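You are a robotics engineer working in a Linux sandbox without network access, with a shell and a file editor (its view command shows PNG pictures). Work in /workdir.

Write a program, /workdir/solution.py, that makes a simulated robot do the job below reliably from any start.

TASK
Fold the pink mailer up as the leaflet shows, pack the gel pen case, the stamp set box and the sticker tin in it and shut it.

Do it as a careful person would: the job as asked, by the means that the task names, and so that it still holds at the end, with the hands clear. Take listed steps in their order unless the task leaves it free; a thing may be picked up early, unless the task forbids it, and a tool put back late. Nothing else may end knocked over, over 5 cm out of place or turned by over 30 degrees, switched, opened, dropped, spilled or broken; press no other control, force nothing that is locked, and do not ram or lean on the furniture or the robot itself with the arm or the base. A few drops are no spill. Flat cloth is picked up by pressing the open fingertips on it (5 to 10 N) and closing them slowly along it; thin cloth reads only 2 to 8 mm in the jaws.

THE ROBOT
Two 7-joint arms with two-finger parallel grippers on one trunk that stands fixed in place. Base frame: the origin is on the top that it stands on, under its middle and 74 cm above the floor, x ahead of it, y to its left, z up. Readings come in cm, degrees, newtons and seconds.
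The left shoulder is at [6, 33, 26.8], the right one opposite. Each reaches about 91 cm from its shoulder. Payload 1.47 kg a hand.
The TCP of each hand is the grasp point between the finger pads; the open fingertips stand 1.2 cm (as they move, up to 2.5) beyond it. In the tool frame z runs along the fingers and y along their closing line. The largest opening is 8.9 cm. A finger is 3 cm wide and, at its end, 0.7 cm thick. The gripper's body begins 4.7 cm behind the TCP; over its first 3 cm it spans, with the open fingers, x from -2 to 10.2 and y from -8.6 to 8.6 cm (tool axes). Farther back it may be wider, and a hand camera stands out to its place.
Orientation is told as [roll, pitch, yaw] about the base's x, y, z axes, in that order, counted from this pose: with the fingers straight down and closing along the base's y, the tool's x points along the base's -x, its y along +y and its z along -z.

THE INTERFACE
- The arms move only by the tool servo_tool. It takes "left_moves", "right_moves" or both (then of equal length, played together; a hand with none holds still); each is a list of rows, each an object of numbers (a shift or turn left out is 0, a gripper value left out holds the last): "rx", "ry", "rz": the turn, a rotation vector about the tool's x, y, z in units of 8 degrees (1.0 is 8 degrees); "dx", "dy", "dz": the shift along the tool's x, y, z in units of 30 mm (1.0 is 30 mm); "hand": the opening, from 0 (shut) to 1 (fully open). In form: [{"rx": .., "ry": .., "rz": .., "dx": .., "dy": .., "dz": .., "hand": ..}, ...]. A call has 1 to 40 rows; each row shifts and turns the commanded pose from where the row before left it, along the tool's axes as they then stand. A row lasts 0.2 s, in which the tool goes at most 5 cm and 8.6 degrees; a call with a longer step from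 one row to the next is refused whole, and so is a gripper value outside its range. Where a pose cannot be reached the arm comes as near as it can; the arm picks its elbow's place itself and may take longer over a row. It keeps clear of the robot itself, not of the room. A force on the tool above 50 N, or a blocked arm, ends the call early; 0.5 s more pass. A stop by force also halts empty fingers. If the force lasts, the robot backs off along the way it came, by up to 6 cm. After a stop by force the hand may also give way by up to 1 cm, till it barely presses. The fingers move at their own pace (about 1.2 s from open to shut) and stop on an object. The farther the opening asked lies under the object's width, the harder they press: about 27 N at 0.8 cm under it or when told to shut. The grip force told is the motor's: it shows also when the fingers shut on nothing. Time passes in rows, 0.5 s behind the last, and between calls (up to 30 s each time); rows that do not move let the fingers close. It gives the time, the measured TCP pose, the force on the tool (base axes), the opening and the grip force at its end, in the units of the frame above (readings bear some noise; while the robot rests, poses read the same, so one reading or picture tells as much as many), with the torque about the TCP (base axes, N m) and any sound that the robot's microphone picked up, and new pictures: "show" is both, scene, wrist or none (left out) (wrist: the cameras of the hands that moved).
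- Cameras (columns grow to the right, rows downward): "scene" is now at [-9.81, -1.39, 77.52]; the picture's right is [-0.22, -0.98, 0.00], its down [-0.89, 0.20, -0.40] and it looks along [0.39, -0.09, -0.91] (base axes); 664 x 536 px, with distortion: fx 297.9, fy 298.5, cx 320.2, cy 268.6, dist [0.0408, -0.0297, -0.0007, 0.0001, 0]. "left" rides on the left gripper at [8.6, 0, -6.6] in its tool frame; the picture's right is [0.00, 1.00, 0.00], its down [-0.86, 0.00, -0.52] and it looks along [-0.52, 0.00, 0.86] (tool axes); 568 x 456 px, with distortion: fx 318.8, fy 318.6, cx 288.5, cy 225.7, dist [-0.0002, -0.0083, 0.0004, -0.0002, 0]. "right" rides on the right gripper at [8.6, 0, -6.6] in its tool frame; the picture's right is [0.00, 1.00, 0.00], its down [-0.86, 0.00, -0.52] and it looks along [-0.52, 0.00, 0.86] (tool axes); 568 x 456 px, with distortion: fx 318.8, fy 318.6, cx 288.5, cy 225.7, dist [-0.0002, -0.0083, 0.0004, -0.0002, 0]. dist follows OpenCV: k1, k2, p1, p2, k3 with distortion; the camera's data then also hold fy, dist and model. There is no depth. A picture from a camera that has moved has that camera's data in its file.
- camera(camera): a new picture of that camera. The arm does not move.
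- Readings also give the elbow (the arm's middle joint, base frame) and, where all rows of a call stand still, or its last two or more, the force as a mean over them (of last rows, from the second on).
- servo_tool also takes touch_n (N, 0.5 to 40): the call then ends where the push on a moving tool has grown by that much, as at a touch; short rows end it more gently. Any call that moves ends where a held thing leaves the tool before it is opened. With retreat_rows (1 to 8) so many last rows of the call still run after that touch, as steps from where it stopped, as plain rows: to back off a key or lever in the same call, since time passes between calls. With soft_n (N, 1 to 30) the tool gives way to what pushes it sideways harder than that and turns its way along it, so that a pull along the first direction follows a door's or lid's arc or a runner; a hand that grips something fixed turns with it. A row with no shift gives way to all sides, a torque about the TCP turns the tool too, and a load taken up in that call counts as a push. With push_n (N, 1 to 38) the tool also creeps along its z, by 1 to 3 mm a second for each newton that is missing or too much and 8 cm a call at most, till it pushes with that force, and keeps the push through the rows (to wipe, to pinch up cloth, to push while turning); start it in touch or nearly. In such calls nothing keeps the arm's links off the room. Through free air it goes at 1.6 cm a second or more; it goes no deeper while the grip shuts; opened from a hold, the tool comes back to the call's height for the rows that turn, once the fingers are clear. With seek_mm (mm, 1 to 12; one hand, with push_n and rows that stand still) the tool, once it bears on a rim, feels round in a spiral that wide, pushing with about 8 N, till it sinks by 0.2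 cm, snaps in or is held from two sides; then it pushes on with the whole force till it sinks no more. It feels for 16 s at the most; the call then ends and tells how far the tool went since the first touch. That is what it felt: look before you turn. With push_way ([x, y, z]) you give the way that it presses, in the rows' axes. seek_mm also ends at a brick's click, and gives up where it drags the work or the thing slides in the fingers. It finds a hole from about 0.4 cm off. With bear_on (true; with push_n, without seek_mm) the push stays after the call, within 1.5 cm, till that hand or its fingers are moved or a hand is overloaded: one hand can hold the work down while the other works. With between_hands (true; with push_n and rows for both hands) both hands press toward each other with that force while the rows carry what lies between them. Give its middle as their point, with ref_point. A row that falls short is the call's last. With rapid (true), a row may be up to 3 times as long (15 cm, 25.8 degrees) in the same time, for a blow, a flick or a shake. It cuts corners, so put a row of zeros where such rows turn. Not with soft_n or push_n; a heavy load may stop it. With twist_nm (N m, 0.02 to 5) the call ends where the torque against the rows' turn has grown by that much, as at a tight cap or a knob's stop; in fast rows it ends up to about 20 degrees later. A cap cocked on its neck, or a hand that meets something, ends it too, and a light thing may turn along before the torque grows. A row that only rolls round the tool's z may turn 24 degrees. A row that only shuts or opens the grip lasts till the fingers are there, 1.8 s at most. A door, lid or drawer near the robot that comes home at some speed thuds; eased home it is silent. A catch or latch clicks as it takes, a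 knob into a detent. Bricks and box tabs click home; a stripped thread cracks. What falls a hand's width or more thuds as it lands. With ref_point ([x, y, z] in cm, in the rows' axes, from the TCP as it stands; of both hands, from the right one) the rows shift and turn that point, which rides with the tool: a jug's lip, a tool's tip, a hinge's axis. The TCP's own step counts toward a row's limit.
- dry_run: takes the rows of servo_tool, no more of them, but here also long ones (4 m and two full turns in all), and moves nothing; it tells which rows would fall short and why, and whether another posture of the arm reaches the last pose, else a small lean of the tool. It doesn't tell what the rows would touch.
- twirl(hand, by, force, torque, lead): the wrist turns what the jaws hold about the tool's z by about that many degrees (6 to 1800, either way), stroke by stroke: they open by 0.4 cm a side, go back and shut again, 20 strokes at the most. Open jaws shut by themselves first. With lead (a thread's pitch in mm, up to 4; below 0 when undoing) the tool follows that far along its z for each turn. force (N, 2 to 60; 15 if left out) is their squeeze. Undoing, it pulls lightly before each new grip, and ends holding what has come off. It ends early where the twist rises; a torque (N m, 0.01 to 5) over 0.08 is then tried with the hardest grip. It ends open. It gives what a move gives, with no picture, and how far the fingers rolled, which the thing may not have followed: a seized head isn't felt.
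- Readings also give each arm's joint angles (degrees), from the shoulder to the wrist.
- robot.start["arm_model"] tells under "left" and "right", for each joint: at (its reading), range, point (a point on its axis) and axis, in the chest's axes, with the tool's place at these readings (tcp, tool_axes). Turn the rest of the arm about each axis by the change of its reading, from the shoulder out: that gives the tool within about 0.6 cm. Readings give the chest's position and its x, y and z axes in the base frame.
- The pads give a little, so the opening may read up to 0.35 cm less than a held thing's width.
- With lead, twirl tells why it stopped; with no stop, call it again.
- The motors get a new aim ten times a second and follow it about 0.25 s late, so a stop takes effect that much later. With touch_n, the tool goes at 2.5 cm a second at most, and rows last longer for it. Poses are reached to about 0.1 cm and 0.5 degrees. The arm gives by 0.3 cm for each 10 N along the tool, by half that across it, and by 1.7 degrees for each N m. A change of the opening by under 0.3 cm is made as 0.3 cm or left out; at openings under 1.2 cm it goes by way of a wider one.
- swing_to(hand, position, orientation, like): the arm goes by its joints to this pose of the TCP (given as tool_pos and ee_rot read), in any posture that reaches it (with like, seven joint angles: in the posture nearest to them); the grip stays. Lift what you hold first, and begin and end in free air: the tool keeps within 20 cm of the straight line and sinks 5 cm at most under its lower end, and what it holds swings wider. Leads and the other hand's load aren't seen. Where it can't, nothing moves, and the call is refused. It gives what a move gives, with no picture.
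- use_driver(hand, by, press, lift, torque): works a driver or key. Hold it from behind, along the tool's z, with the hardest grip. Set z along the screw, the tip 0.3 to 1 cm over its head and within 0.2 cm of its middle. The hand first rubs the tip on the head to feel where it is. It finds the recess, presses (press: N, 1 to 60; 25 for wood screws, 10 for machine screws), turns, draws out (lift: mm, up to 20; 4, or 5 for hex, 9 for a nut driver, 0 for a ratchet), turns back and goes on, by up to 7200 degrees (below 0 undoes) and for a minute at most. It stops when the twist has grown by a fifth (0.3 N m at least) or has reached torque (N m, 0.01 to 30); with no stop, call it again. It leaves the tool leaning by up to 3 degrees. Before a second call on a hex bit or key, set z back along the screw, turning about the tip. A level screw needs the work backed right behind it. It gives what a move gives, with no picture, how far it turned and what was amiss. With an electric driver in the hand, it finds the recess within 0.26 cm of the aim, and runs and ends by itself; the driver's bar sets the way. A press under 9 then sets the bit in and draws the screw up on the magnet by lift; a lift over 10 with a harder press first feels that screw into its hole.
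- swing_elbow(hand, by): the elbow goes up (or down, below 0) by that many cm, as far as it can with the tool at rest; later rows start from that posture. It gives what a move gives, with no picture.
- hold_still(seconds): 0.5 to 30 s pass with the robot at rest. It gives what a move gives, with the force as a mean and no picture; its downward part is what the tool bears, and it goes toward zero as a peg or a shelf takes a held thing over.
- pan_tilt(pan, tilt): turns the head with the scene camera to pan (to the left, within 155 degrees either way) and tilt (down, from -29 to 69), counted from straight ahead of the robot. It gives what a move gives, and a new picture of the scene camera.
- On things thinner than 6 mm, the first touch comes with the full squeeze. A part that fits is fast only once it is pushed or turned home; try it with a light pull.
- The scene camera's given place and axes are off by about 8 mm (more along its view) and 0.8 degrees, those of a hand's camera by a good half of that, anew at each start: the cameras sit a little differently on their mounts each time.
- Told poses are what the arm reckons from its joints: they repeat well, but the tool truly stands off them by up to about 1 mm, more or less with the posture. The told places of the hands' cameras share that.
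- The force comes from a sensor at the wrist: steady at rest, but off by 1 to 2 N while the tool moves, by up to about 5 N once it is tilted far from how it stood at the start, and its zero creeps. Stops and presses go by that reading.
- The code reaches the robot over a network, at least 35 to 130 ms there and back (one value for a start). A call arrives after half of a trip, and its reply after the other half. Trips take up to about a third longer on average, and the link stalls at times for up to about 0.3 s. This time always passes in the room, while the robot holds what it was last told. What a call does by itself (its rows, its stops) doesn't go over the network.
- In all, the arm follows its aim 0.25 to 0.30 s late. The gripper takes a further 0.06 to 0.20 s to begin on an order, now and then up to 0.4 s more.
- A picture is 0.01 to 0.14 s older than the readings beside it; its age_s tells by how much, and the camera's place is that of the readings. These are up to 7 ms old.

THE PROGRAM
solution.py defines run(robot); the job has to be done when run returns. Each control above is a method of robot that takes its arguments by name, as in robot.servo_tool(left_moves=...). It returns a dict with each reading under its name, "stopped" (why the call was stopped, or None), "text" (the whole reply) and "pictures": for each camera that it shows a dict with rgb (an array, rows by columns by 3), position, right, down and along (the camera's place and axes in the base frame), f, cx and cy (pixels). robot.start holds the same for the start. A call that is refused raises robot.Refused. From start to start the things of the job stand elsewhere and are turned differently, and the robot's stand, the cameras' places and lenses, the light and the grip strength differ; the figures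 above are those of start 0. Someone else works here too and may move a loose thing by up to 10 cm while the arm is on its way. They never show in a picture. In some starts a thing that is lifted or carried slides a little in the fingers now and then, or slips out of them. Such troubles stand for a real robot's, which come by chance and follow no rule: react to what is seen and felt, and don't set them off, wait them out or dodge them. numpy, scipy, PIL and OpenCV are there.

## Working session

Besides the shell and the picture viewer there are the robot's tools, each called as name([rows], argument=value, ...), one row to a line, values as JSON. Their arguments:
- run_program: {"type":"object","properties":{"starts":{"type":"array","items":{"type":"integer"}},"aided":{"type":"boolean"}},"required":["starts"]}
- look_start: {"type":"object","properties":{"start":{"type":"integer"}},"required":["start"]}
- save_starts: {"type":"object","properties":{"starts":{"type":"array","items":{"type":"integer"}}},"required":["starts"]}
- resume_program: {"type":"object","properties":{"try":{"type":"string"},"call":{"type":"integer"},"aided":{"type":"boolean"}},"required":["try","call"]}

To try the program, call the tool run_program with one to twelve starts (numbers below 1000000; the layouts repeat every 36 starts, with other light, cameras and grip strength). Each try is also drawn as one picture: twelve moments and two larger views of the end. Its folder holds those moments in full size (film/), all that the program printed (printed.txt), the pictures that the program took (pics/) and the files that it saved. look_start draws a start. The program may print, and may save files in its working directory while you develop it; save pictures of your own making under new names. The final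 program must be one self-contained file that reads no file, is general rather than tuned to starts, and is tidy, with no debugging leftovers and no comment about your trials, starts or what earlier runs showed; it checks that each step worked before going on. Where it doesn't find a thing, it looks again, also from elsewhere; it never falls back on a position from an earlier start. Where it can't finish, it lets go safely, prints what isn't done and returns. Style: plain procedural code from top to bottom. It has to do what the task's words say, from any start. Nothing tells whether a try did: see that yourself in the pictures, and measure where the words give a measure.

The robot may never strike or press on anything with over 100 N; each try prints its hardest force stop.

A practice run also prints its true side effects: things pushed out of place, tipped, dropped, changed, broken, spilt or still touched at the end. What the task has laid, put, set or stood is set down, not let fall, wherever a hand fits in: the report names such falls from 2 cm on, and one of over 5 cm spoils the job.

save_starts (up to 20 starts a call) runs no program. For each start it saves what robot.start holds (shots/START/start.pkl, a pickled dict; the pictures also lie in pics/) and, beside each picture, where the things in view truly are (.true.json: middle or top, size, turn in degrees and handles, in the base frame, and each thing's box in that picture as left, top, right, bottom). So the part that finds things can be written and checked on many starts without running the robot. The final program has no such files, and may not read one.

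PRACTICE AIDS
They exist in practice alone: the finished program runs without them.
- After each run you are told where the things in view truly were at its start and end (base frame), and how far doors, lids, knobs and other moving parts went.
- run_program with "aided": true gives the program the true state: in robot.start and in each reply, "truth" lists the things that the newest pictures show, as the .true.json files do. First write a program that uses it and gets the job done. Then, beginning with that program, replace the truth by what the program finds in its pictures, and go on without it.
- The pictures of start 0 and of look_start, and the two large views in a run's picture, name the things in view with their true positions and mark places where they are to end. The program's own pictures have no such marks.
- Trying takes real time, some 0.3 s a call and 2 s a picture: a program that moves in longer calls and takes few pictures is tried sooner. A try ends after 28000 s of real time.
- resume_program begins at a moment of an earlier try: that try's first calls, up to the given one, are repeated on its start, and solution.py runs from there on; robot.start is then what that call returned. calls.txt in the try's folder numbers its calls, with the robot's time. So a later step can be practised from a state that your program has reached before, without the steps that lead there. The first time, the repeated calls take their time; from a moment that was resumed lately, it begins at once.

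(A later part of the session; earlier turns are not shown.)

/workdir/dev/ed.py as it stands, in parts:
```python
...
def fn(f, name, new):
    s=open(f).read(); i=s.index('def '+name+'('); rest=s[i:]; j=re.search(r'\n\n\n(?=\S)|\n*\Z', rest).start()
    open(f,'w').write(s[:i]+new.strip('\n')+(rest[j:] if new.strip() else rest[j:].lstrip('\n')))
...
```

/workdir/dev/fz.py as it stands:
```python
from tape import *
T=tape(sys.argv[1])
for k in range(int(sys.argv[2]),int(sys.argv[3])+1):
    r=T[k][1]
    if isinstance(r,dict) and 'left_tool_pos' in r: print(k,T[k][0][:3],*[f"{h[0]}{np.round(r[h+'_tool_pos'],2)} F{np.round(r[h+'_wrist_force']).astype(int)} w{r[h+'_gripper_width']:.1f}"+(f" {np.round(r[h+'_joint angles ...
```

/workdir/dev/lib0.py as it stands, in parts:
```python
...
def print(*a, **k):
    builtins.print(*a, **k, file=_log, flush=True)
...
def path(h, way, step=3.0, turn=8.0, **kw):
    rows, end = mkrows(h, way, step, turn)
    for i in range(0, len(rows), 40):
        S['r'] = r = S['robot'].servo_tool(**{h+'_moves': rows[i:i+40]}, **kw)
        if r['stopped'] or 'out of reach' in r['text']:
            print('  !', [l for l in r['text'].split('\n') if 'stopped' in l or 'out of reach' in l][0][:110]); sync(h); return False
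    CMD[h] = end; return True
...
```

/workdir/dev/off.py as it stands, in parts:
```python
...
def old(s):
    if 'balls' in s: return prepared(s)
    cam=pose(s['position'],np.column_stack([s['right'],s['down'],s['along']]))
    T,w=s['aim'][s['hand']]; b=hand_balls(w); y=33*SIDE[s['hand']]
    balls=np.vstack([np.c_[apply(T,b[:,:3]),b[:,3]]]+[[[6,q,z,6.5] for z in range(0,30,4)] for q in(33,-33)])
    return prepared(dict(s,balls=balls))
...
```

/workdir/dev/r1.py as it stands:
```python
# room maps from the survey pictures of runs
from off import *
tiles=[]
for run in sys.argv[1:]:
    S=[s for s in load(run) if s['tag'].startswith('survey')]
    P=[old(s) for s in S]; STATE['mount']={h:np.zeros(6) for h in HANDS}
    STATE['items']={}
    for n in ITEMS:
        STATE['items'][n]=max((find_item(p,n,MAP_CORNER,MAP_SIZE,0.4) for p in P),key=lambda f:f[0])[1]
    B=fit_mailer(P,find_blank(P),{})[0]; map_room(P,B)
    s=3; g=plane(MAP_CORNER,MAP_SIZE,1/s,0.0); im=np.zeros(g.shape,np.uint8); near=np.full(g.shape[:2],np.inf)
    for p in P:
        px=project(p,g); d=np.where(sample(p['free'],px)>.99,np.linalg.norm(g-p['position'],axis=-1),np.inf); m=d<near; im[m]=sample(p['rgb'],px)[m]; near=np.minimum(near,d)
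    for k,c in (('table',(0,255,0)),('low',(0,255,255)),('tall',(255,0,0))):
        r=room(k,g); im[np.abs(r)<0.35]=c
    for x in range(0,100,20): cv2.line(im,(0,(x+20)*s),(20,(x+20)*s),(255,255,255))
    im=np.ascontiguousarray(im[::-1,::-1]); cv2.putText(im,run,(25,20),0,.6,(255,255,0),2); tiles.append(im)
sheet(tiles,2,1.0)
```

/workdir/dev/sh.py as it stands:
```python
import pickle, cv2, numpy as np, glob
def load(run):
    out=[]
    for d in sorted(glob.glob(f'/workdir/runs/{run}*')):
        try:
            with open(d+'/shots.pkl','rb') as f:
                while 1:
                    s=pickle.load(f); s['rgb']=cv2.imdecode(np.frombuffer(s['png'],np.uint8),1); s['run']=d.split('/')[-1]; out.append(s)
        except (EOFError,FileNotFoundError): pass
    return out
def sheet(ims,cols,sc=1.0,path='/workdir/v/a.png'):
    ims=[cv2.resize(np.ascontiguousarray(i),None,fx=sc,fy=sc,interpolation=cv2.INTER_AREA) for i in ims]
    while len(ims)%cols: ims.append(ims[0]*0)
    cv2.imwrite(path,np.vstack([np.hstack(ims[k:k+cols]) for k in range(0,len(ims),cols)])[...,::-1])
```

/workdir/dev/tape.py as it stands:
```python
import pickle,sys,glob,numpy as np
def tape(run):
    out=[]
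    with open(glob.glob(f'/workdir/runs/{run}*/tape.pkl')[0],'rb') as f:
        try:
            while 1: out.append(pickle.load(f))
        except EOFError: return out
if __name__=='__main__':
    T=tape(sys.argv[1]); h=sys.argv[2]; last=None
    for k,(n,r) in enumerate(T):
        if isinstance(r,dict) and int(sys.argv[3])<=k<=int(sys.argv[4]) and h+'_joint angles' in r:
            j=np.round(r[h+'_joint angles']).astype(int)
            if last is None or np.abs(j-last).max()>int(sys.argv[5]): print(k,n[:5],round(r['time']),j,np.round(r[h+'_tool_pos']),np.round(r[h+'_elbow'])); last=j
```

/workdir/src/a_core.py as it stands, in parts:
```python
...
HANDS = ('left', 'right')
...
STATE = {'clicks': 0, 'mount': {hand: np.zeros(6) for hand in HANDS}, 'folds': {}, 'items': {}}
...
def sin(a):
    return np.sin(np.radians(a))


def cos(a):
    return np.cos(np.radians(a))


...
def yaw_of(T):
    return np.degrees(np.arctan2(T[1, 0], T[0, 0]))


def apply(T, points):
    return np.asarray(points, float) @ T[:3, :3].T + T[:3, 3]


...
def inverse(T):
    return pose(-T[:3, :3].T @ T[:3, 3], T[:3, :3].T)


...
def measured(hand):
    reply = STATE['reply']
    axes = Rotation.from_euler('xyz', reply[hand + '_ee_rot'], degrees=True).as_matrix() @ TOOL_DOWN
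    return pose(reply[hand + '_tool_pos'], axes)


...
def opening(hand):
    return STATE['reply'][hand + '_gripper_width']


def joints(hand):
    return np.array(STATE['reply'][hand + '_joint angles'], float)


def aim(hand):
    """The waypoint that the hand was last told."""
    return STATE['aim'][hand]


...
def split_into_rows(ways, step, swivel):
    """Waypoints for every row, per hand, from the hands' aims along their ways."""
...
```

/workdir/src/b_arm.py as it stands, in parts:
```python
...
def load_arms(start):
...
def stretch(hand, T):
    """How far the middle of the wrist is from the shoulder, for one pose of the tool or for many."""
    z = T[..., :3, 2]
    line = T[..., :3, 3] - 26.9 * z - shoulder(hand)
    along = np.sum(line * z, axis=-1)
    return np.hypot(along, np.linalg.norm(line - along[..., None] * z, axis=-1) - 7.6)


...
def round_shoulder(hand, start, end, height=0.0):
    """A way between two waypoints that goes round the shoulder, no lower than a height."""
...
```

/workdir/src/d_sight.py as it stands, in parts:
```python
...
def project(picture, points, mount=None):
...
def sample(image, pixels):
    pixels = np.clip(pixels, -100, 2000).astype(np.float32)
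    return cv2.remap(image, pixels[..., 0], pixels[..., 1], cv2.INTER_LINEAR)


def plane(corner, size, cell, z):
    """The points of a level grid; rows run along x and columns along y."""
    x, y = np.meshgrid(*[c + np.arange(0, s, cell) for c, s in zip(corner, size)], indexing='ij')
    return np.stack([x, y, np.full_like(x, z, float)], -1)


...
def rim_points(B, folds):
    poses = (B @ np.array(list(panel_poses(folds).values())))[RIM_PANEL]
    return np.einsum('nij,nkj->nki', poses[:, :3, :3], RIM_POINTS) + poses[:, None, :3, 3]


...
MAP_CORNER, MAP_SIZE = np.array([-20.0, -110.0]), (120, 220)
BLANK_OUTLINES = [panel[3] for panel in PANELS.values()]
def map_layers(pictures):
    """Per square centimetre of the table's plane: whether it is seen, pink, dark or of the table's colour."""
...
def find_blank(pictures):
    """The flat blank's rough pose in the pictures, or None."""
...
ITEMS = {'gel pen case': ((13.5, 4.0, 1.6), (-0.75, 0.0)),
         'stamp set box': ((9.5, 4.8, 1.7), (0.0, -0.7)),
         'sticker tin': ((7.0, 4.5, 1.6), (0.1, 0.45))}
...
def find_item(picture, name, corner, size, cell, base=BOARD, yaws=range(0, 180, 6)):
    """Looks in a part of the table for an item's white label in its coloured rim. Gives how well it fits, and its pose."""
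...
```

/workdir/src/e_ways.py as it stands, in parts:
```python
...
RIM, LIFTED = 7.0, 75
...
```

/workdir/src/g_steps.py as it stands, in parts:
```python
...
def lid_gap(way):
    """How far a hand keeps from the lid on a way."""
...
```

View /workdir/v/a.png

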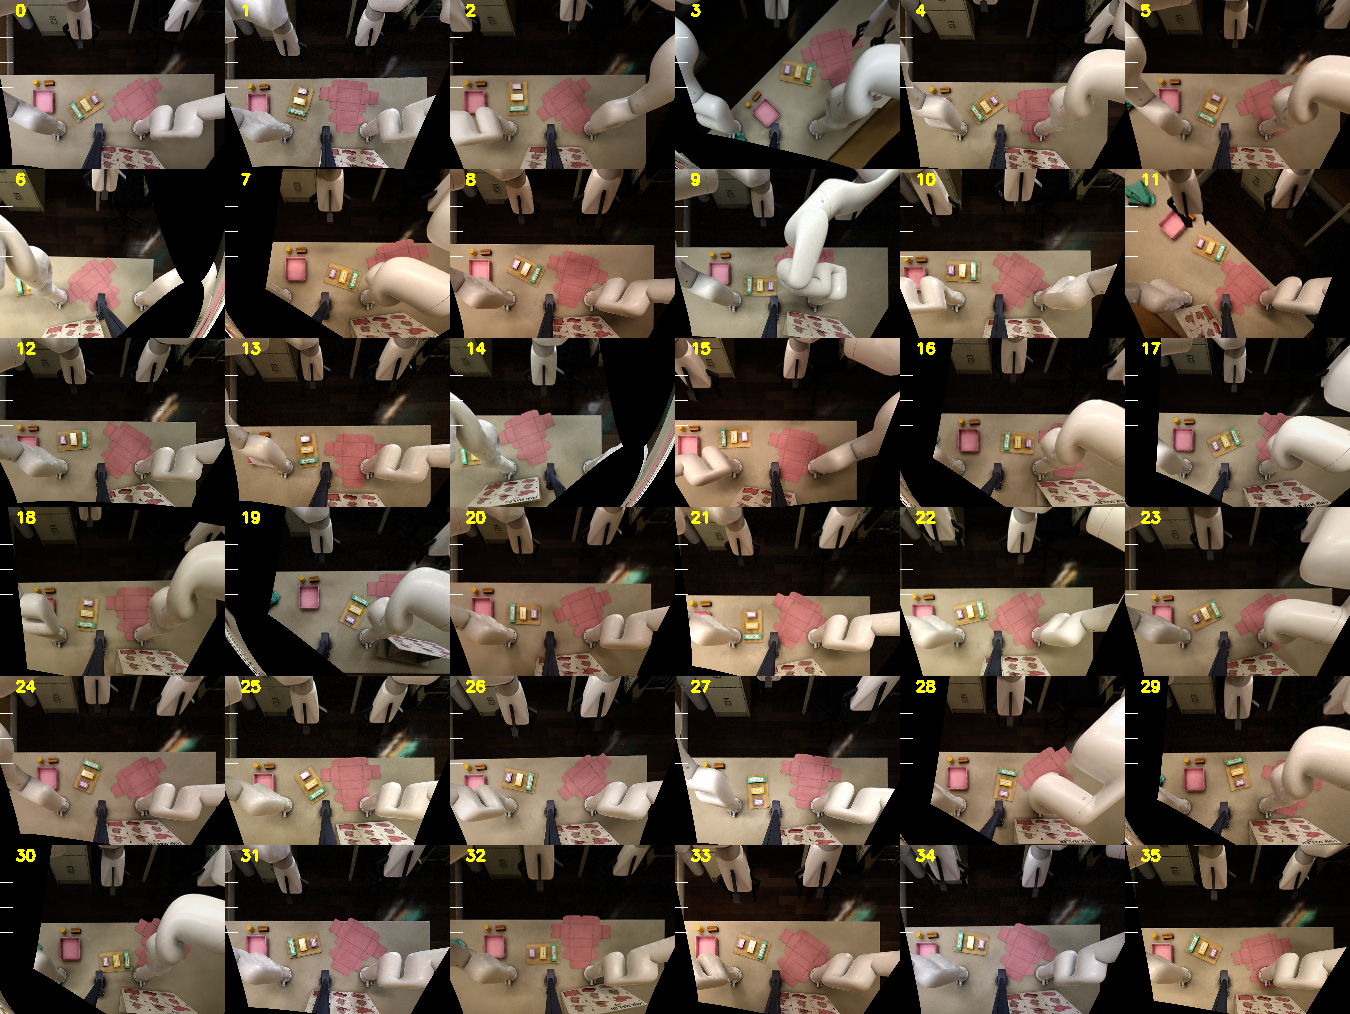

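```bash
cd /workdir/dev; sed -n '/== roll_side left/,$p' ../runs/072_start9/log.txt | cut -c1-220 | head -30; python3 fz.py 072_start9 146 170 left right | cut -c1-220
```

```text
[241s c131] == roll_side left
[257s c138] side left width 0.93 clicks 0
[269s c148]   clicks 2
[272s c150] look l ok 0.88 moved(-0.0 -0.0 -0) lid=-20 | true (-0.1 -0.2 z0.2 y0 t0) lid=-20
[275s c152] == pack_item gel pen case
[275s c152]   with right
[282s c153]   cross low 0
[287s c155]   item fit 0.64 off 1.0 true at (-0.0 0.1 z1.4 y0 t0)
[289s c157]   item fit 0.65 off 0.3 true at (-0.1 0.1 z1.4 y1 t0)
[296s c162]   cross low 0
[305s c165]   put True 3.97 [-0. -0. -0.]
[308s c167]   cross low 0
[309s c169] look r BAD 0.00 moved(0.0 0.0 0) | true (0.3 -33.3 z-73.8 y-8 t0)
[309s c169]   item fit 0.65 off 0.4 true at (-0.4 0.1 z0.8 y0 t0)
[309s c169]   in box [ 1.3  0.3 90.4]
[309s c169] == pack_item stamp set box
[309s c169]   with right
[309s c169]   cross low 0
[314s c171]   item fit 0.57 off 0.8 true at (-0.1 -0.0 z1.5 y-1 t0)
[316s c173]   item fit 0.65 off 1.9 true at (-0.8 3.4 z1.5 y-3 t0)
[318s c175]   pick failed [-0. -0.  9.]
[321s c177]   with right
[321s c177]   cross low 0
[322s c179]   item fit 0.63 off 7.4 true at (-0.2 0.3 z1.5 y0 t0)
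[322s c179]   with right
[322s c179]   cross low 0
[324s c181]   item fit 0.7 off 0.1 true at (-0.1 0.2 z1.5 y0 t0)
[325s c183]   item fit 0.7 off 0.4 true at (-0.3 0.2 z1.5 y1 t0)
[332s c188]   cross low 0
[341s c191]   put True 4.81 [-0. -1. -0.]
146 ser l[ 43.12 -12.54   9.59] F[-6  6 18] w0.0 [51 32 -1 94  4 56 42] r[ 41.13 -30.9    4.66] F[ 2 -2 -1] w1.0 [  3   1   0 150   1  33   8]
147 ser l[ 43.12 -12.55   9.55] F[-6  6 20] w0.0 [51 32 -1 94  4 56 42] r[ 41.13 -30.9    4.66] F[ 2 -2 -2] w1.0 [  3   1   0 150   1  33   8]
148 ser l[ 43.01 -12.47  10.9 ] F[0 0 0] w0.0 [51 32 -1 93  4 58 42] r[ 41.11 -30.86   4.69] F[0 0 2] w1.0 [  3   1   0 150   1  33   8]
149 ser l[49.18 -4.18 24.14] F[-1  0  1] w0.0 [ 33  10   1 107  27  53  14] r[ 41.11 -30.84   4.7 ] F[0 0 1] w1.0 [  3   1   0 150   1  32   8]
151 ser l[49.17 -4.18 24.15] F[-1  0  1] w0.0 [ 33  10   1 107  27  53  14] r[ 41.12 -30.85   4.7 ] F[ 0 -1  1] w2.4 [  3   1   0 150   1  33   8]
152 ser l[49.17 -4.18 24.15] F[-1  0  0] w0.0 [ 33  10   1 107  27  53  14] r[ 41.02 -30.89  12.63] F[ 0 -1  0] w2.4 [  3 -11   0 146   1  49   8]
153 ser l[38.17 65.97 34.41] F[0 0 0] w0.0 [-12  -4 -32 102  -2  82 -44] r[ 41.09 -30.86  12.65] F[0 0 0] w2.4 [  3 -11   0 146   1  49   8]
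154 ser l[38.16 65.97 34.41] F[0 0 0] w0.0 [-12  -4 -32 102  -2  82 -44] r[17.24 19.12 15.91] F[0 0 0] w6.2 [ 48  19  33 108 -12  57  86]
156 ser l[38.16 65.98 34.41] F[0 0 0] w0.0 [-12  -4 -32 102  -2  82 -44] r[17.55 19.67  6.94] F[0 0 0] w6.2 [ 51  28  29 111 -19  45  92]
158 ser l[38.16 65.97 34.41] F[0 0 0] w0.0 [-12  -4 -32 102  -2  82 -44] r[17.69 19.64  4.91] F[ 0 -1  0] w6.2 [ 52  30  27 112 -20  43  94]
159 ser l[38.17 65.97 34.41] F[0 0 0] w0.0 [-12  -4 -32 102  -2  82 -44] r[17.65 19.68  2.82] F[0 0 0] w6.2 [ 53  33  26 112 -22  40  95]
160 ser l[38.17 65.97 34.41] F[0 0 0] w0.0 [-12  -4 -32 102  -2  82 -44] r[17.64 19.66  3.29] F[0 0 0] w4.0 [ 53  32  26 112 -21  41  95]
161 ser l[38.17 65.97 34.41] F[0 0 0] w0.0 [-12  -4 -32 102  -2  82 -44] r[17.64 19.66  3.3 ] F[ 0 -1  1] w4.0 [ 53  32  26 112 -21  41  95]
162 ser l[38.16 65.98 34.41] F[0 0 0] w0.0 [-12  -4 -32 102  -2  82 -44] r[17.67 19.66 12.7 ] F[0 0 0] w4.0 [ 50  22  30 109 -14  52  90]
163 ser l[38.18 65.96 34.41] F[0 0 0] w0.0 [-12  -4 -32 102  -2  82 -44] r[ 42.56 -21.58  12.67] F[0 0 0] w4.0 [  5  -8  13 144   2  44 -69]
164 ser l[38.16 65.97 34.41] F[0 0 0] w0.0 [-12  -4 -32 102  -2  82 -44] r[ 42.64 -21.58   5.48] F[ 0 -1  0] w4.0 [  4   3  13 147  -2  30 -66]
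165 ser l[38.17 65.97 34.41] F[0 0 0] w0.0 [-12  -4 -32 102  -2  82 -44] r[ 42.58 -21.58   3.2 ] F[0 0 0] w4.0 [  5   7  12 147  -4  26 -64]
166 ser l[38.17 65.97 34.41] F[0 0 0] w0.0 [-12  -4 -32 102  -2  82 -44] r[ 42.59 -21.58   3.2 ] F[ 0 -1  0] w4.8 [  5   7  12 147  -4  26 -64]
167 ser l[38.17 65.97 34.41] F[0 0 0] w0.0 [-12  -4 -32 102  -2  82 -44] r[ 42.57 -21.6   12.01] F[ 0 -1  0] w4.8 [  5  -7  13 144   2  43 -69]
168 ser l[38.17 65.97 34.41] F[0 0 0] w0.0 [-12  -4 -32 102  -2  82 -44] r[ 42.82 -18.56  21.94] F[ 0 -1  0] w4.8 [  3 -14  17 133   4  61 -67]
170 ser l[38.16 65.98 34.41] F[0 0 0] w0.0 [-12  -4 -32 102  -2  82 -44] r[17.11 10.71 15.7 ] F[0 0 0] w7.0 [ 21   3  55 127  -3  51  78]
```

View /workdir/runs/072_start9/film.png

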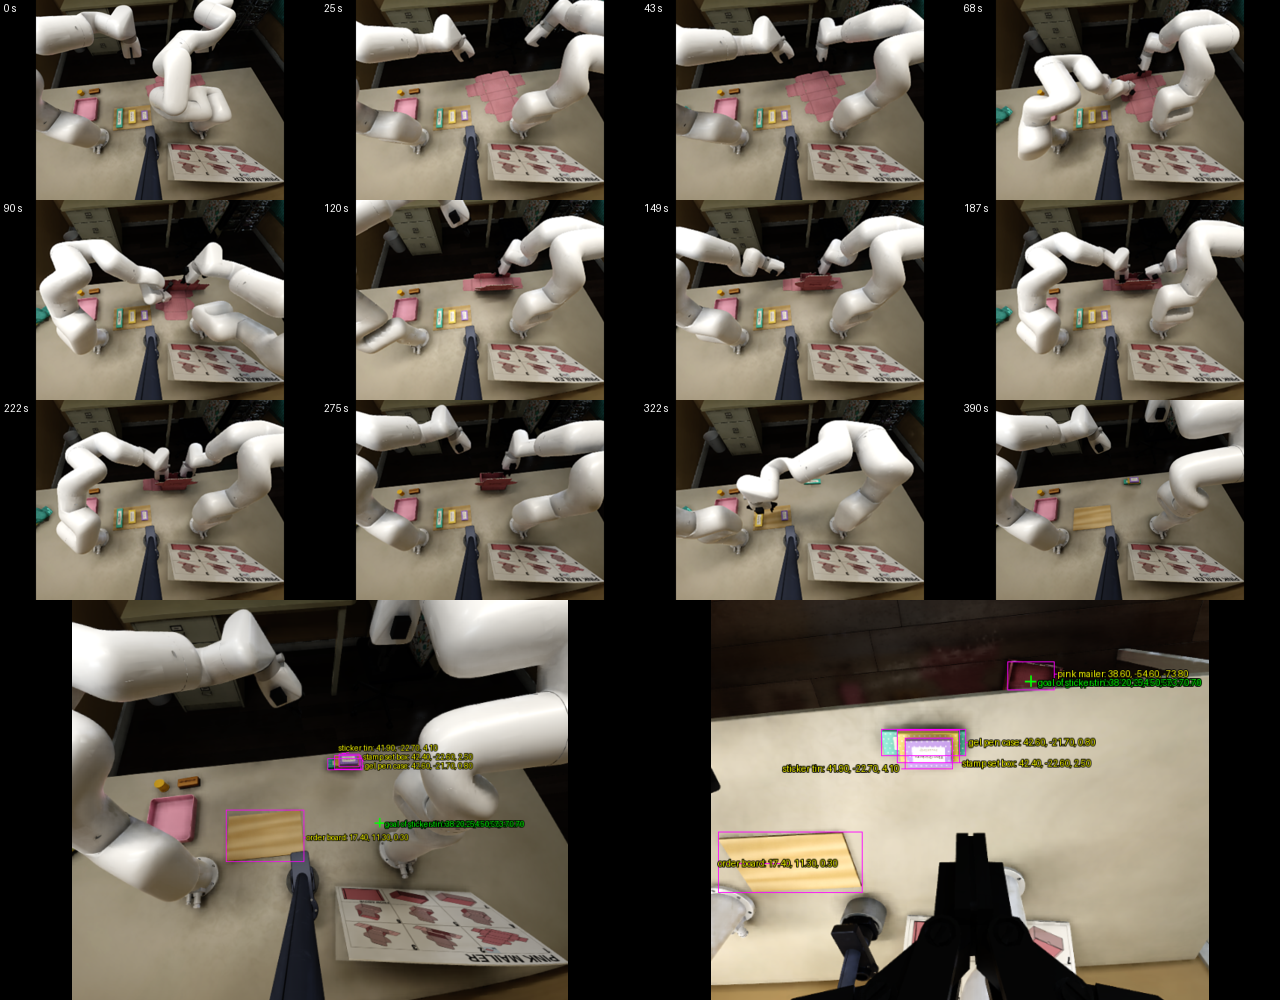

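```bash
cd /workdir/dev; cat > r3.py <<'E'
from off import *
from tape import tape
T=tape('072_start9'); S=[s for s in load('072_start9')]
load_arms(T[0][1]); s=next(s for s in S if s['call']==155); STATE['box']=s['box']; STATE['folds']=s['guess']; print(STATE['box'][:2,3],yaw_of(STATE['box']),STATE['folds'])
for a,b,item in ((153,154,0),(162,163,1)):
    STATE['reply']=T[b][1]; end=(measured('right'),opening('right')); STATE['reply']=T[a][1]; STATE['aim']={'right':(measured('right'),opening('right'))}
    way=round_shoulder('right',aim('right'),end); rows=split_into_rows({'right':way},3.0,15.0)['right']
    pts=rim_points(STATE['box'],STATE['folds'])[:,0]; pts=pts[pts[:,2]>RIM+1]
    for r in rows[::2]:
        P=apply(r[0],[(x,y,z) for x in np.linspace(-6.75,6.75,8) for y in(-2,2) for z in (1,2.6)])
        q=inverse(STATE['box'])@r[0]
        print(q[:3,3].round(),round(yaw_of(q)),round(lid_gap([r]),1),round(np.linalg.norm(P[:,None]-pts,axis=-1).min(),1) if item else '')
E
python3 r3.py; for k in 153 154 162 163 164; do python3 - <<E
import sys; sys.path.insert(0,'/workdir/dev')
from tape import tape
print($k,[l for l in tape('072_start9')[$k][1]['text'].splitlines() if l.startswith('heard')])
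E
done
```

```text
[ 41.45248527 -21.46076264] -5.428105033607656 {'front': 89, 'back': 89, 'left front ear': 90, 'left back ear': 90, 'lid': np.float64(-19.649925498872197), 'right front ear': 90, 'right back ear': 90, 'right outer': 90, 'right top': 90, 'right inner': 90, 'left outer': 90, 'left top': 90, 'left inner': 90}
[ 1. -9. 13.] 0 5.8 
[ 1. -5. 13.] 1 6.4 
[ 1.  0. 13.] 1 7.3 
[ 1.  5. 14.] 2 6.1 
[-1. 11. 14.] 2 4.8 
[-3. 16. 14.] 3 3.4 
[-6. 21. 15.] 3 2.4 
[-9. 24. 15.] 4 4.2 
[-12.  28.  15.] 4 7.4 
[-15.  31.  15.] 4 11.3 
[-19.  34.  15.] 5 15.6 
[-24.  36.  16.] 5 20.1 
[-28.  38.  16.] 5 24.7 
[-28.  39.  13.] 3 24.3 25.9
[-23.  36.  13.] 10 20.6 22.9
[-19.  34.  13.] 17 16.2 20.4
[-16.  31.  13.] 25 12.0 16.7
[-12.  29.  13.] 32 8.7 12.2
[-8. 24. 13.] 42 5.7 5.6
[-5. 20. 13.] 51 4.2 0.6
[-2. 15. 13.] 61 2.0 1.3
[-1. 10. 13.] 71 2.3 3.4
[ 0.  5. 13.] 80 3.8 5.7
[ 1. -0. 13.] 90 4.4 6.0
153 []
154 []
162 []
163 []
164 []
```

```bash
cd /workdir/dev; cat > r4.py <<'E'
from off import *
from tape import tape
for run in sys.argv[1:]:
    T=tape(run); load_arms(T[0][1]); print('#',run)
    for k,(n,r) in enumerate(T):
        if isinstance(r,dict) and 'left_tool_pos' in r and n=='servo_tool':
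            STATE['reply']=r
            for h in HANDS:
                j=joints(h); L=stretch(h,measured(h))
                if (j[3]>172 or L<15) and np.abs(j-np.array(T[k-1][1][h+'_joint angles'] if isinstance(T[k-1][1],dict) else 0)).max()>8: print('  ',k,h[0],round(L,1),j.round().astype(int),np.round(r[h+'_elbow']),np.round(apply(measured(h),[0,0,-26.9])))
E
python3 r4.py 072_start15 072_start10 072_start12 072_start9 055_start5 069_start1 069_start2 069_start8; sed -n '/== shut/,$p' ../runs/072_start10/log.txt | cut -c1-250
```

```text
# 072_start15
   62 l 12.6 [ 120  -63  -26  165  116  -61 -103] [20. 52. 44.] [13. 26. 44.]
   66 r 14.9 [ 33 -59  29 178  38  48 126] [-14. -44.  46.] [ 17. -19.  39.]
[392s c221] == shut right
[403s c225] look r ok 0.94 moved(-0.2 0.3 -0) lid=-20 | true (0.6 0.4 z0.2 y1 t0) rt=80 ri=99
[412s c230] == fold_wing left
[413s c232] look l ok 0.99 moved(0.2 0.4 1) lid=-22 | true (-0.2 -0.0 z0.2 y-1 t0) ri=99 rt=80
[425s c236]   sticks out 1335 0
[438s c245] == fold_wing right
[442s c247] look r ok 0.96 moved(-0.7 -0.3 -1) lid=-20 | true (0.5 0.3 z0.2 y0 t0) lid=-21
[456s c251]   sticks out 1233 0
[459s c253] look r ok 0.96 moved(0.2 -0.1 0) lid=-20 | true (0.5 0.2 z0.2 y1 t0) lid=-21
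[459s c253] == tuck_flap right
[462s c254] short: right 10.2 [ -8.9 -98.4 -75.1 171.8 -25.5 100.6   4.5] ["right hand out of reach, approached as far as the arm can: row 9 (row 9: the arm would meet the robot's body; short by 2.3 cm and 0.0 degrees)", "right joints allow a turn ab
[462s c254] TROUBLE the right hand could not go its wayTraceback (most recent call last):
  File "/workdir/dev/r4.py", line 10, in <module>
    if (j[3]>172 or L<15) and np.abs(j-np.array(T[k-1][1][h+'_joint angles'] if isinstance(T[k-1][1],dict) else 0)).max()>8: print('  ',k,h[0],round(L,1),j.round().astype(int),np.round(r[h+'_elbow']),np.round(apply(measured(h),[0,0,-26.9])))
                                                ~~~~~~~~~^^^^^^^^^^^^^^^^^^^
KeyError: 'right_joint angles'
```

```bash
cd /workdir/dev; cat > r4.py <<'E'
from off import *
from tape import tape
for run in sys.argv[1:]:
    T=tape(run); load_arms(T[0][1]); print('#',run); last={h:0 for h in HANDS}
    for k,(n,r) in enumerate(T):
        if isinstance(r,dict) and 'left_joint angles' in r:
            STATE['reply']=r
            for h in HANDS:
                j=joints(h); L=stretch(h,measured(h))
                if (j[3]>170 or L<15) and np.abs(j-last[h]).max()>8: print('  ',k,h[0],round(L,1),j.round().astype(int),np.round(r[h+'_elbow']),np.round(apply(measured(h),[0,0,-26.9])))
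                last[h]=j
E
python3 r4.py 072_start15 072_start10 072_start12 072_start9 055_start5 069_start1 069_start2 069_start8; python3 - <<'E'
import pickle,numpy as np
s=pickle.load(open('/workdir/shots/0/start.pkl','rb')); m=s['arm_model']['right']; print({k:np.round(v,2).tolist() for k,v in m.items()})
E
```

```text
# 072_start15
   45 r 17.5 [-23 -29  38 171  50  52  78] [ -2. -26.  54.] [ 30. -32.  31.]
   62 l 12.6 [ 120  -63  -26  165  116  -61 -103] [20. 52. 44.] [13. 26. 44.]
   66 r 14.9 [ 33 -59  29 178  38  48 126] [-14. -44.  46.] [ 17. -19.  39.]
   98 r 13.9 [  2 -33   3 176  68  64 -25] [ -6. -33.  54.] [ 27. -36.  29.]
   105 r 13.5 [ 80  51 -92 174  88 103 -85] [ 15. -12.  45.] [ 21. -46.  20.]
# 072_start10
   30 r 14.0 [ -8 -33  29 177  56  45  98] [ -6. -29.  54.] [ 27. -32.  30.]
   31 r 17.5 [-16 -23  26 171  49  43  93] [ -0. -29.  56.] [ 31. -34.  30.]
   44 r 18.1 [ 10 -64  34 171  45  60 110] [-19. -34.  44.] [ 21. -21.  42.]
   49 l 12.9 [ 105  -52  -18  162  126  -46 -114] [13. 52. 49.] [13. 25. 44.]
   52 r 15.3 [ 24 -69  32 177  43  58 120] [-19. -41.  42.] [ 17. -20.  41.]
   53 r 13.6 [ 73 -68 -29 181 -34  52 176] [  1. -58.  42.] [ 16. -20.  39.]
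   90 r 15.4 [ 29 -94 -96 177 -45  75  38] [-17. -52.  24.] [ 24. -44.  29.]
   199 l 16.5 [ -2 -35  -8 177  -7  38  -7] [-6. 33. 54.] [28. 36. 34.]
   248 r 13.1 [ 23 -94 -92 181 -48  66  26] [-19. -49.  25.] [ 22. -44.  31.]
   254 r 19.3 [ -9 -98 -75 172 -26 101   4] [-24. -34.  24.] [ 13. -53.  34.]
# 072_start12
   34 r 15.7 [-32 -33  34 174  51  52  83] [ -3. -24.  54.] [ 28. -38.  31.]
   52 l 18.6 [ 57 -48  11 171 -21  22  42] [-5. 48. 50.] [10. 13. 44.]
   56 r 13.7 [ 50 -88 -48 181 -42  72 136] [-10. -58.  32.] [ 21. -30.  39.]
   189 l 16.0 [ 24 -38 -24 177 -22  41  26] [-6. 41. 53.] [28. 30. 34.]
   192 l 14.7 [ 24 -24 -26 178 -23  25  26] [ 0. 38. 56.] [28. 30. 30.]
   195 l 19.3 [ 25 -50 -21 172 -18  58  25] [-11.  43.  49.] [28. 30. 40.]
   235 r 18.1 [ -6 -51 -31 174  24  73 -30] [-14. -34.  49.] [ 23. -47.  34.]
# 072_start9
# 055_start5
   85 r 15.3 [ -2 -62  14 178  31  59  82] [-18. -31.  45.] [ 24. -32.  39.]
# 069_start1
# 069_start2
   53 l 14.0 [ 39 -72  13 180  28  34 -22] [-15.  49.  40.] [16. 24. 44.]
   237 r 12.1 [  37 -116  -97  181  -62   78   49] [-12. -53.  14.] [ 23. -38.  34.]
# 069_start8
   54 l 16.4 [ 60 -54 -12 174 -29  20  23] [-3. 51. 48.] [15. 19. 44.]
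   58 r 14.3 [  7 -66  28 179  44  60  95] [-19. -34.  43.] [ 22. -26.  39.]
   225 r 15.9 [-42 -49  19 174  56  90 -48] [ -7. -19.  50.] [ 24. -43.  33.]Traceback (most recent call last):
  File "<stdin>", line 2, in <module>
    return _wrapfunc(a, 'round', decimals=decimals, out=out)
    return _wrapit(obj, method, *args, **kwds)
    result = getattr(arr, method)(*args, **kwds)
numpy._core._exceptions._UFuncOutputCastingError: Cannot cast ufunc 'multiply' output from dtype('float64') to dtype('bool') with casting rule 'same_kind'
```

```bash
cd /workdir/dev; cat ed.py; cat > /tmp/p.py <<'E'
exec(open('/workdir/dev/ed.py').read())
fn(F,'map_room','''def inside_table(off_table):
    """How far each spot is inside the rectangle that best parts the table from the floor round it."""
    cells = plane(MAP_CORNER, MAP_SIZE, 1.0, 0.0)[..., :2]

    def edge(angle, weights):
        out = cells @ [cos(angle), sin(angle)]
        gains = np.cumsum(np.histogram(out, np.arange(-150, 151), weights=weights)[0][::-1])
        return gains.max(), 149 - np.argmax(gains) - out

    longest = max(range(360), key=lambda angle: edge(angle, off_table)[0])
    inside = np.full(off_table.shape, 100.0)
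    for angle in longest + np.arange(0, 360, 90):
        gain, gap = edge(angle, off_table * (inside > 0))
        if gain > 100:
            inside = np.minimum(inside, gap)
    return inside


def map_room(pictures, B):
    """Notes how far each spot of the table is from its edge and from the low and the tall things on it."""
    seen, pink, dark, table = (layer > 0.5 for layer in map_layers(pictures))
    cells = plane(MAP_CORNER, MAP_SIZE, 1.0, 0.0)
    blank = np.zeros(seen.shape, np.uint8)
    for corners in BLANK_OUTLINES:
        cv2.fillPoly(blank, [np.round(apply(B, [(*p, 0) for p in corners])[:, 1::-1] - MAP_CORNER[::-1]).astype(np.int32)], 1)
    STATE['room'] = {'table': inside_table(1.0 * dark - table)}
    things = (STATE['room']['table'] > 1) & seen & ~table & ~dark & ~ndimage.binary_dilation(blank, iterations=3)
    things = ndimage.binary_opening(things, np.ones((2, 2)))
    low = np.min([np.linalg.norm(cells - I[:3, 3], axis=-1) for I in STATE['items'].values()], 0) < 12
    for name, mask in (('low', things & low), ('tall', things & ~low)):
        mask[0, 0] = True
        mask = ndimage.binary_fill_holes(ndimage.binary_closing(mask, iterations=2) | mask)
        STATE['room'][name] = ndimage.distance_transform_edt(~mask) - ndimage.distance_transform_edt(mask)
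''')
E
python3 /tmp/p.py; python3 r1.py 072_start13 072_start4 072_start9 072_start12 072_start10 072_start15; ls ../runs | grep -E 'start(3|6|11|19)$'
```

```text
import re, os
os.chdir('/workdir/src')
def sub(f, a, b, n=1):
    s=open(f).read(); assert s.count(a)>=1, (f,a); assert n!=1 or s.count(a)==1,(f,a,s.count(a)); open(f,'w').write(s.replace(a,b))
def fn(f, name, new):
    s=open(f).read(); i=s.index('def '+name+'('); rest=s[i:]; j=re.search(r'\n\n\n(?=\S)|\n*\Z', rest).start()
    open(f,'w').write(s[:i]+new.strip('\n')+(rest[j:] if new.strip() else rest[j:].lstrip('\n')))
A,B,D,E,F,G='a_core.py','b_arm.py','d_sight.py','e_ways.py','f_plan.py','g_steps.py'
005_start3
046_start11
046_start19
046_start3
046_start6
060_start11
060_start19
060_start3
060_start6
```

View /workdir/v/a.png

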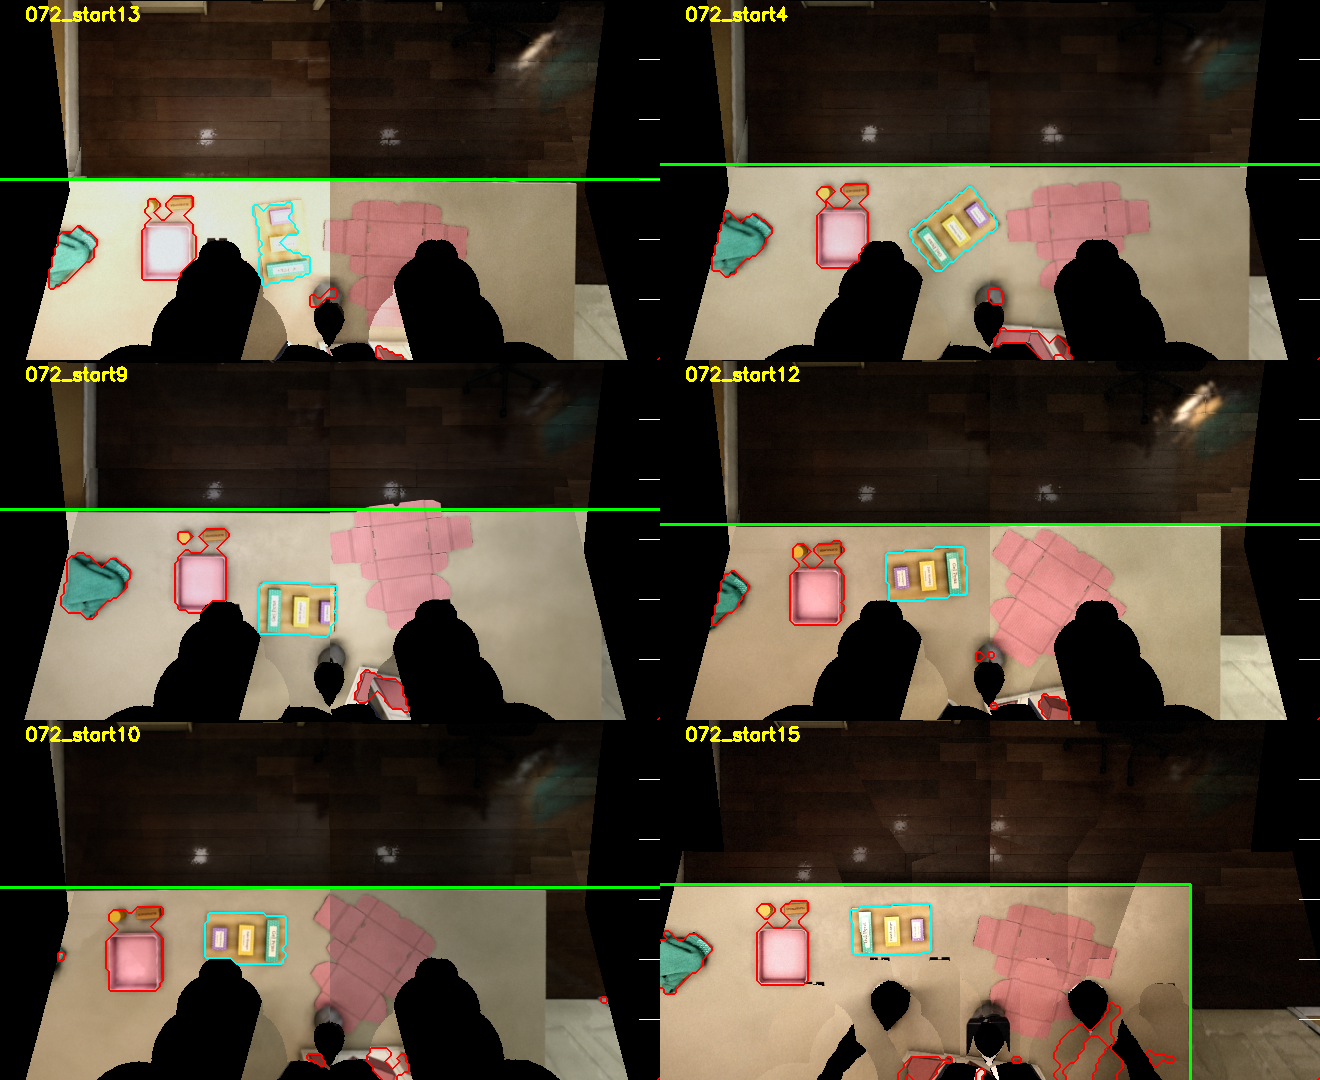

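```bash
cd /workdir/dev; cat > r5.py <<'E'
from off import *
ims=[]
for run in sys.argv[1:]:
    S=[s for s in load(run) if s['tag'].startswith('survey')]
    P=[old(s) for s in S]
    for p in P: print(run,p['hand'],[round(float(find_item(p,n,MAP_CORNER,MAP_SIZE,0.4)[0]),2) for n in ITEMS]); ims.append(p['rgb'])
    for k in range(4,len(P)+1,2): print(k,find_blank(P[:k]) is not None)
sheet(ims,4,0.55)
E
python3 r5.py 072_start15; head -12 ../runs/072_start15/log.txt | cut -c1-200
```

```text
072_start15 left [0.19, 0.41, 0.39]
072_start15 right [0.01, 0.05, 0.14]
072_start15 left [0.04, 0.17, 0.12]
072_start15 right [0.04, 0.08, 0.06]
072_start15 left [0.21, 0.22, 0.28]
072_start15 right [0.02, 0.29, 0.36]
072_start15 left [0.23, 0.35, 0.37]
072_start15 right [0.02, 0.09, 0.05]
072_start15 left [0.26, 0.13, 0.11]
072_start15 right [0.04, 0.2, 0.31]
4 True
6 True
8 True
10 True
[49s c21] == drag
[49s c21] lead right 0 [array([ 24., -18., -14.])] None
[58s c25] look r ok 0.95 moved(0.1 -0.5 -1) | true (-0.4 0.1 z0.2 y0 t0)
[62s c27] look l ok 0.93 moved(-0.1 -0.1 1) | true (-0.3 0.2 z0.2 y-0 t0)
[65s c29] look l ok 0.95 moved(0.1 0.3 -0) | true (-0.3 -0.1 z0.2 y-0 t0)
[65s c29] calibrated 3 0.94 {'left': array([ 0.1,  0.2,  0.3, -0.1,  0.1,  0.1]), 'right': array([-0.1, -0. ,  0.3, -0.1,  0.5, -0.3])}
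[65s c29] == raise_front right
[73s c32] look r ok 0.96 moved(-0.2 0.1 -0) | true (0.0 -0.2 z0.2 y-0 t0)
[78s c37] look r ok 0.96 moved(0.0 -0.1 0) | true (0.0 -0.2 z0.2 y-0 t0)
[96s c48] plan tuck 8 [array([ 36., -10.,  -8.])] (np.float64(1.1), np.float64(0.5))
[105s c50] == raise_back right
[107s c53] look l ok 0.94 moved(-0.1 -0.4 1) | true (-0.1 -0.0 z0.2 y-0 t0)
```

View /workdir/v/a.png

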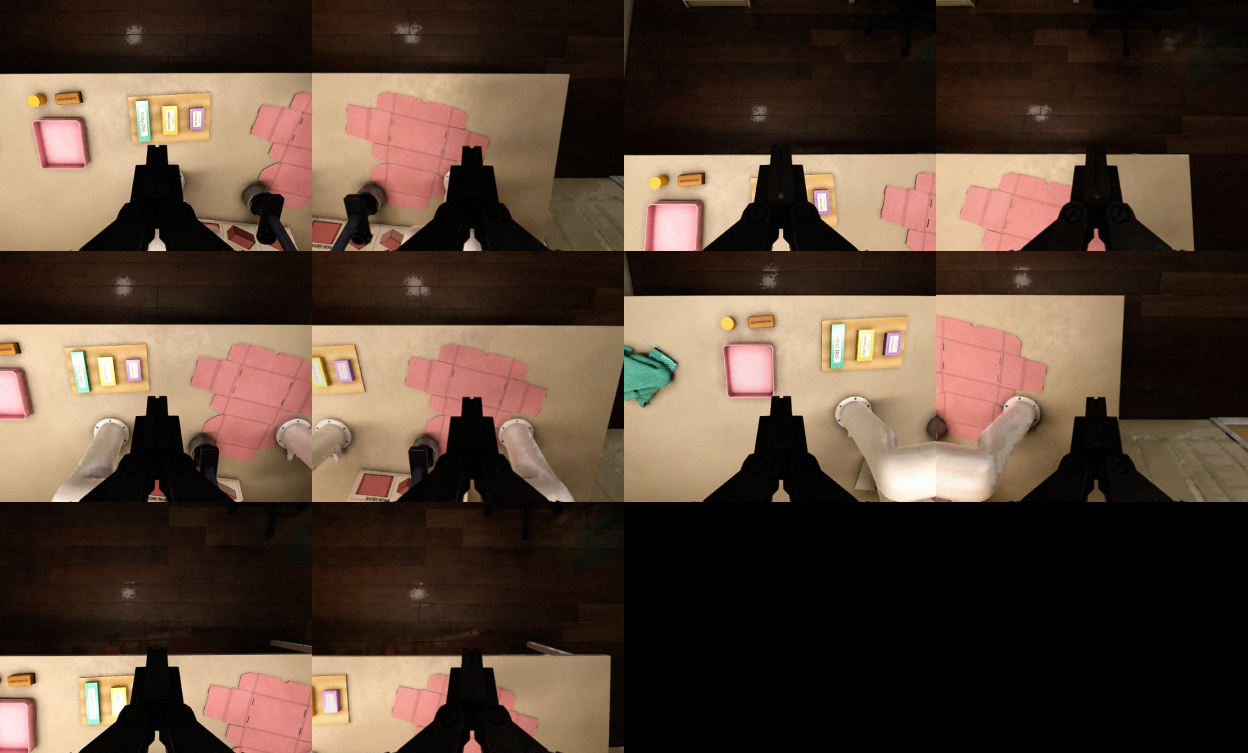

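```bash
cd /workdir/dev; cat > r6.py <<'E'
from off import *
import lay, pickle, os
# first survey pictures of each start that has been run
seen={}
for d in sorted(glob.glob('/workdir/runs/0[4-9]*_start*'))[::-1]:
    st=int(d.split('start')[1])
    if st in seen or not os.path.exists(d+'/shots.pkl'): continue
    S=[s for s in load(d.split('/')[-1]) if s['tag'].startswith('survey') and s['run']==d.split('/')[-1] and 'balls' in s]
    if S: seen[st]=S
pickle.dump(seen,open('surveys.pkl','wb')); print({k:len(v) for k,v in seen.items()})
E
python3 r6.py; cat lay.py | head -20; cat > r7.py <<'E'
from off import *
import lay,pickle
V=pickle.load(open('surveys.pkl','rb')); ims=[]
for st,S in sorted(V.items()):
    T=lay.things(st); out=''
    P=[old(s) for s in S[:4]]
    for n in ITEMS:
        c=np.array(T[n]['centre'][:2]); R=[find_item(p,n,MAP_CORNER,MAP_SIZE,0.4) for p in P]
        good=[f for f,I in R if np.linalg.norm(I[:2,3]-c)<3]; bad=[f for f,I in R if np.linalg.norm(I[:2,3]-c)>=3]
        out+=f' | {max(good,default=0):.2f} / {max(bad,default=0):.2f}'
    print(st,out,flush=True)
    c=np.array(T['stamp set box']['centre'][:2]); p=max(P,key=lambda p:find_item(p,'gel pen case',c-20,(40,40),0.4)[0]); ims.append(cv2.putText(sample(p['rgb'],project(p,plane(c-16,(32,32),0.16,2.2))),str(st),(3,15),0,.5,(255,0,0),2))
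sheet(ims,6)
E
python3 r7.py
```

```text
{13: 4, 9: 4, 4: 4, 15: 10, 12: 4, 10: 4, 8: 4, 2: 4, 1: 4, 6: 4, 3: 4, 19: 4, 11: 4, 37: 4, 5: 4}
import json, numpy as np
def things(i):
    T={}
    for k in ['scene','left','right']:
        for t in json.load(open(f'/workdir/shots/{i}/pics/000_{k}.true.json'))['things']: T[t['name']]=t
    return T
if __name__=='__main__':
    names=set()
    for i in range(36):
        T=things(i); names|=set(T); m=T['pink mailer']
        f=lambda n:('%3.0f %3.0f %3.0f'%(*T[n]['centre'][:2],T[n]['yaw'])) if n in T else '     ?     '
        print('%2d M %3.0f %3.0f %3.0f'%(i,*m['centre'][:2],(m['yaw'])%180-90),'| B',f('order board'),'| P',f('gel pen case'),'| S',f('stamp set box'),'| T',f('sticker tin'),'|',[T[n]['size'] for n in ('gel pen case','stamp set box','sticker tin') if n in T] if i%9==0 else '')
    print([n for n in names if 'pink mailer' not in n])
1  | 0.55 / 0.18 | 0.52 / 0.11 | 0.50 / 0.10
2  | 0.47 / 0.18 | 0.46 / 0.15 | 0.26 / 0.13
3  | 0.41 / 0.04 | 0.51 / 0.14 | 0.48 / 0.00
4  | 0.45 / 0.21 | 0.46 / 0.00 | 0.54 / 0.00
5  | 0.39 / 0.23 | 0.60 / 0.13 | 0.56 / 0.00
6  | 0.48 / 0.10 | 0.29 / 0.07 | 0.44 / 0.13
8  | 0.46 / 0.00 | 0.59 / 0.21 | 0.40 / 0.15
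9  | 0.47 / 0.21 | 0.43 / 0.12 | 0.51 / 0.00
10  | 0.46 / 0.09 | 0.54 / 0.17 | 0.48 / 0.09
11  | 0.64 / 0.00 | 0.61 / 0.00 | 0.56 / 0.09
12  | 0.42 / 0.22 | 0.53 / 0.16 | 0.40 / 0.09
13  | 0.35 / 0.14 | 0.33 / 0.20 | 0.34 / 0.06
15  | 0.19 / 0.04 | 0.41 / 0.17 | 0.39 / 0.14
19  | 0.45 / 0.22 | 0.38 / 0.13 | 0.56 / 0.11
37  | 0.41 / 0.17 | 0.47 / 0.10 | 0.27 / 0.13
```

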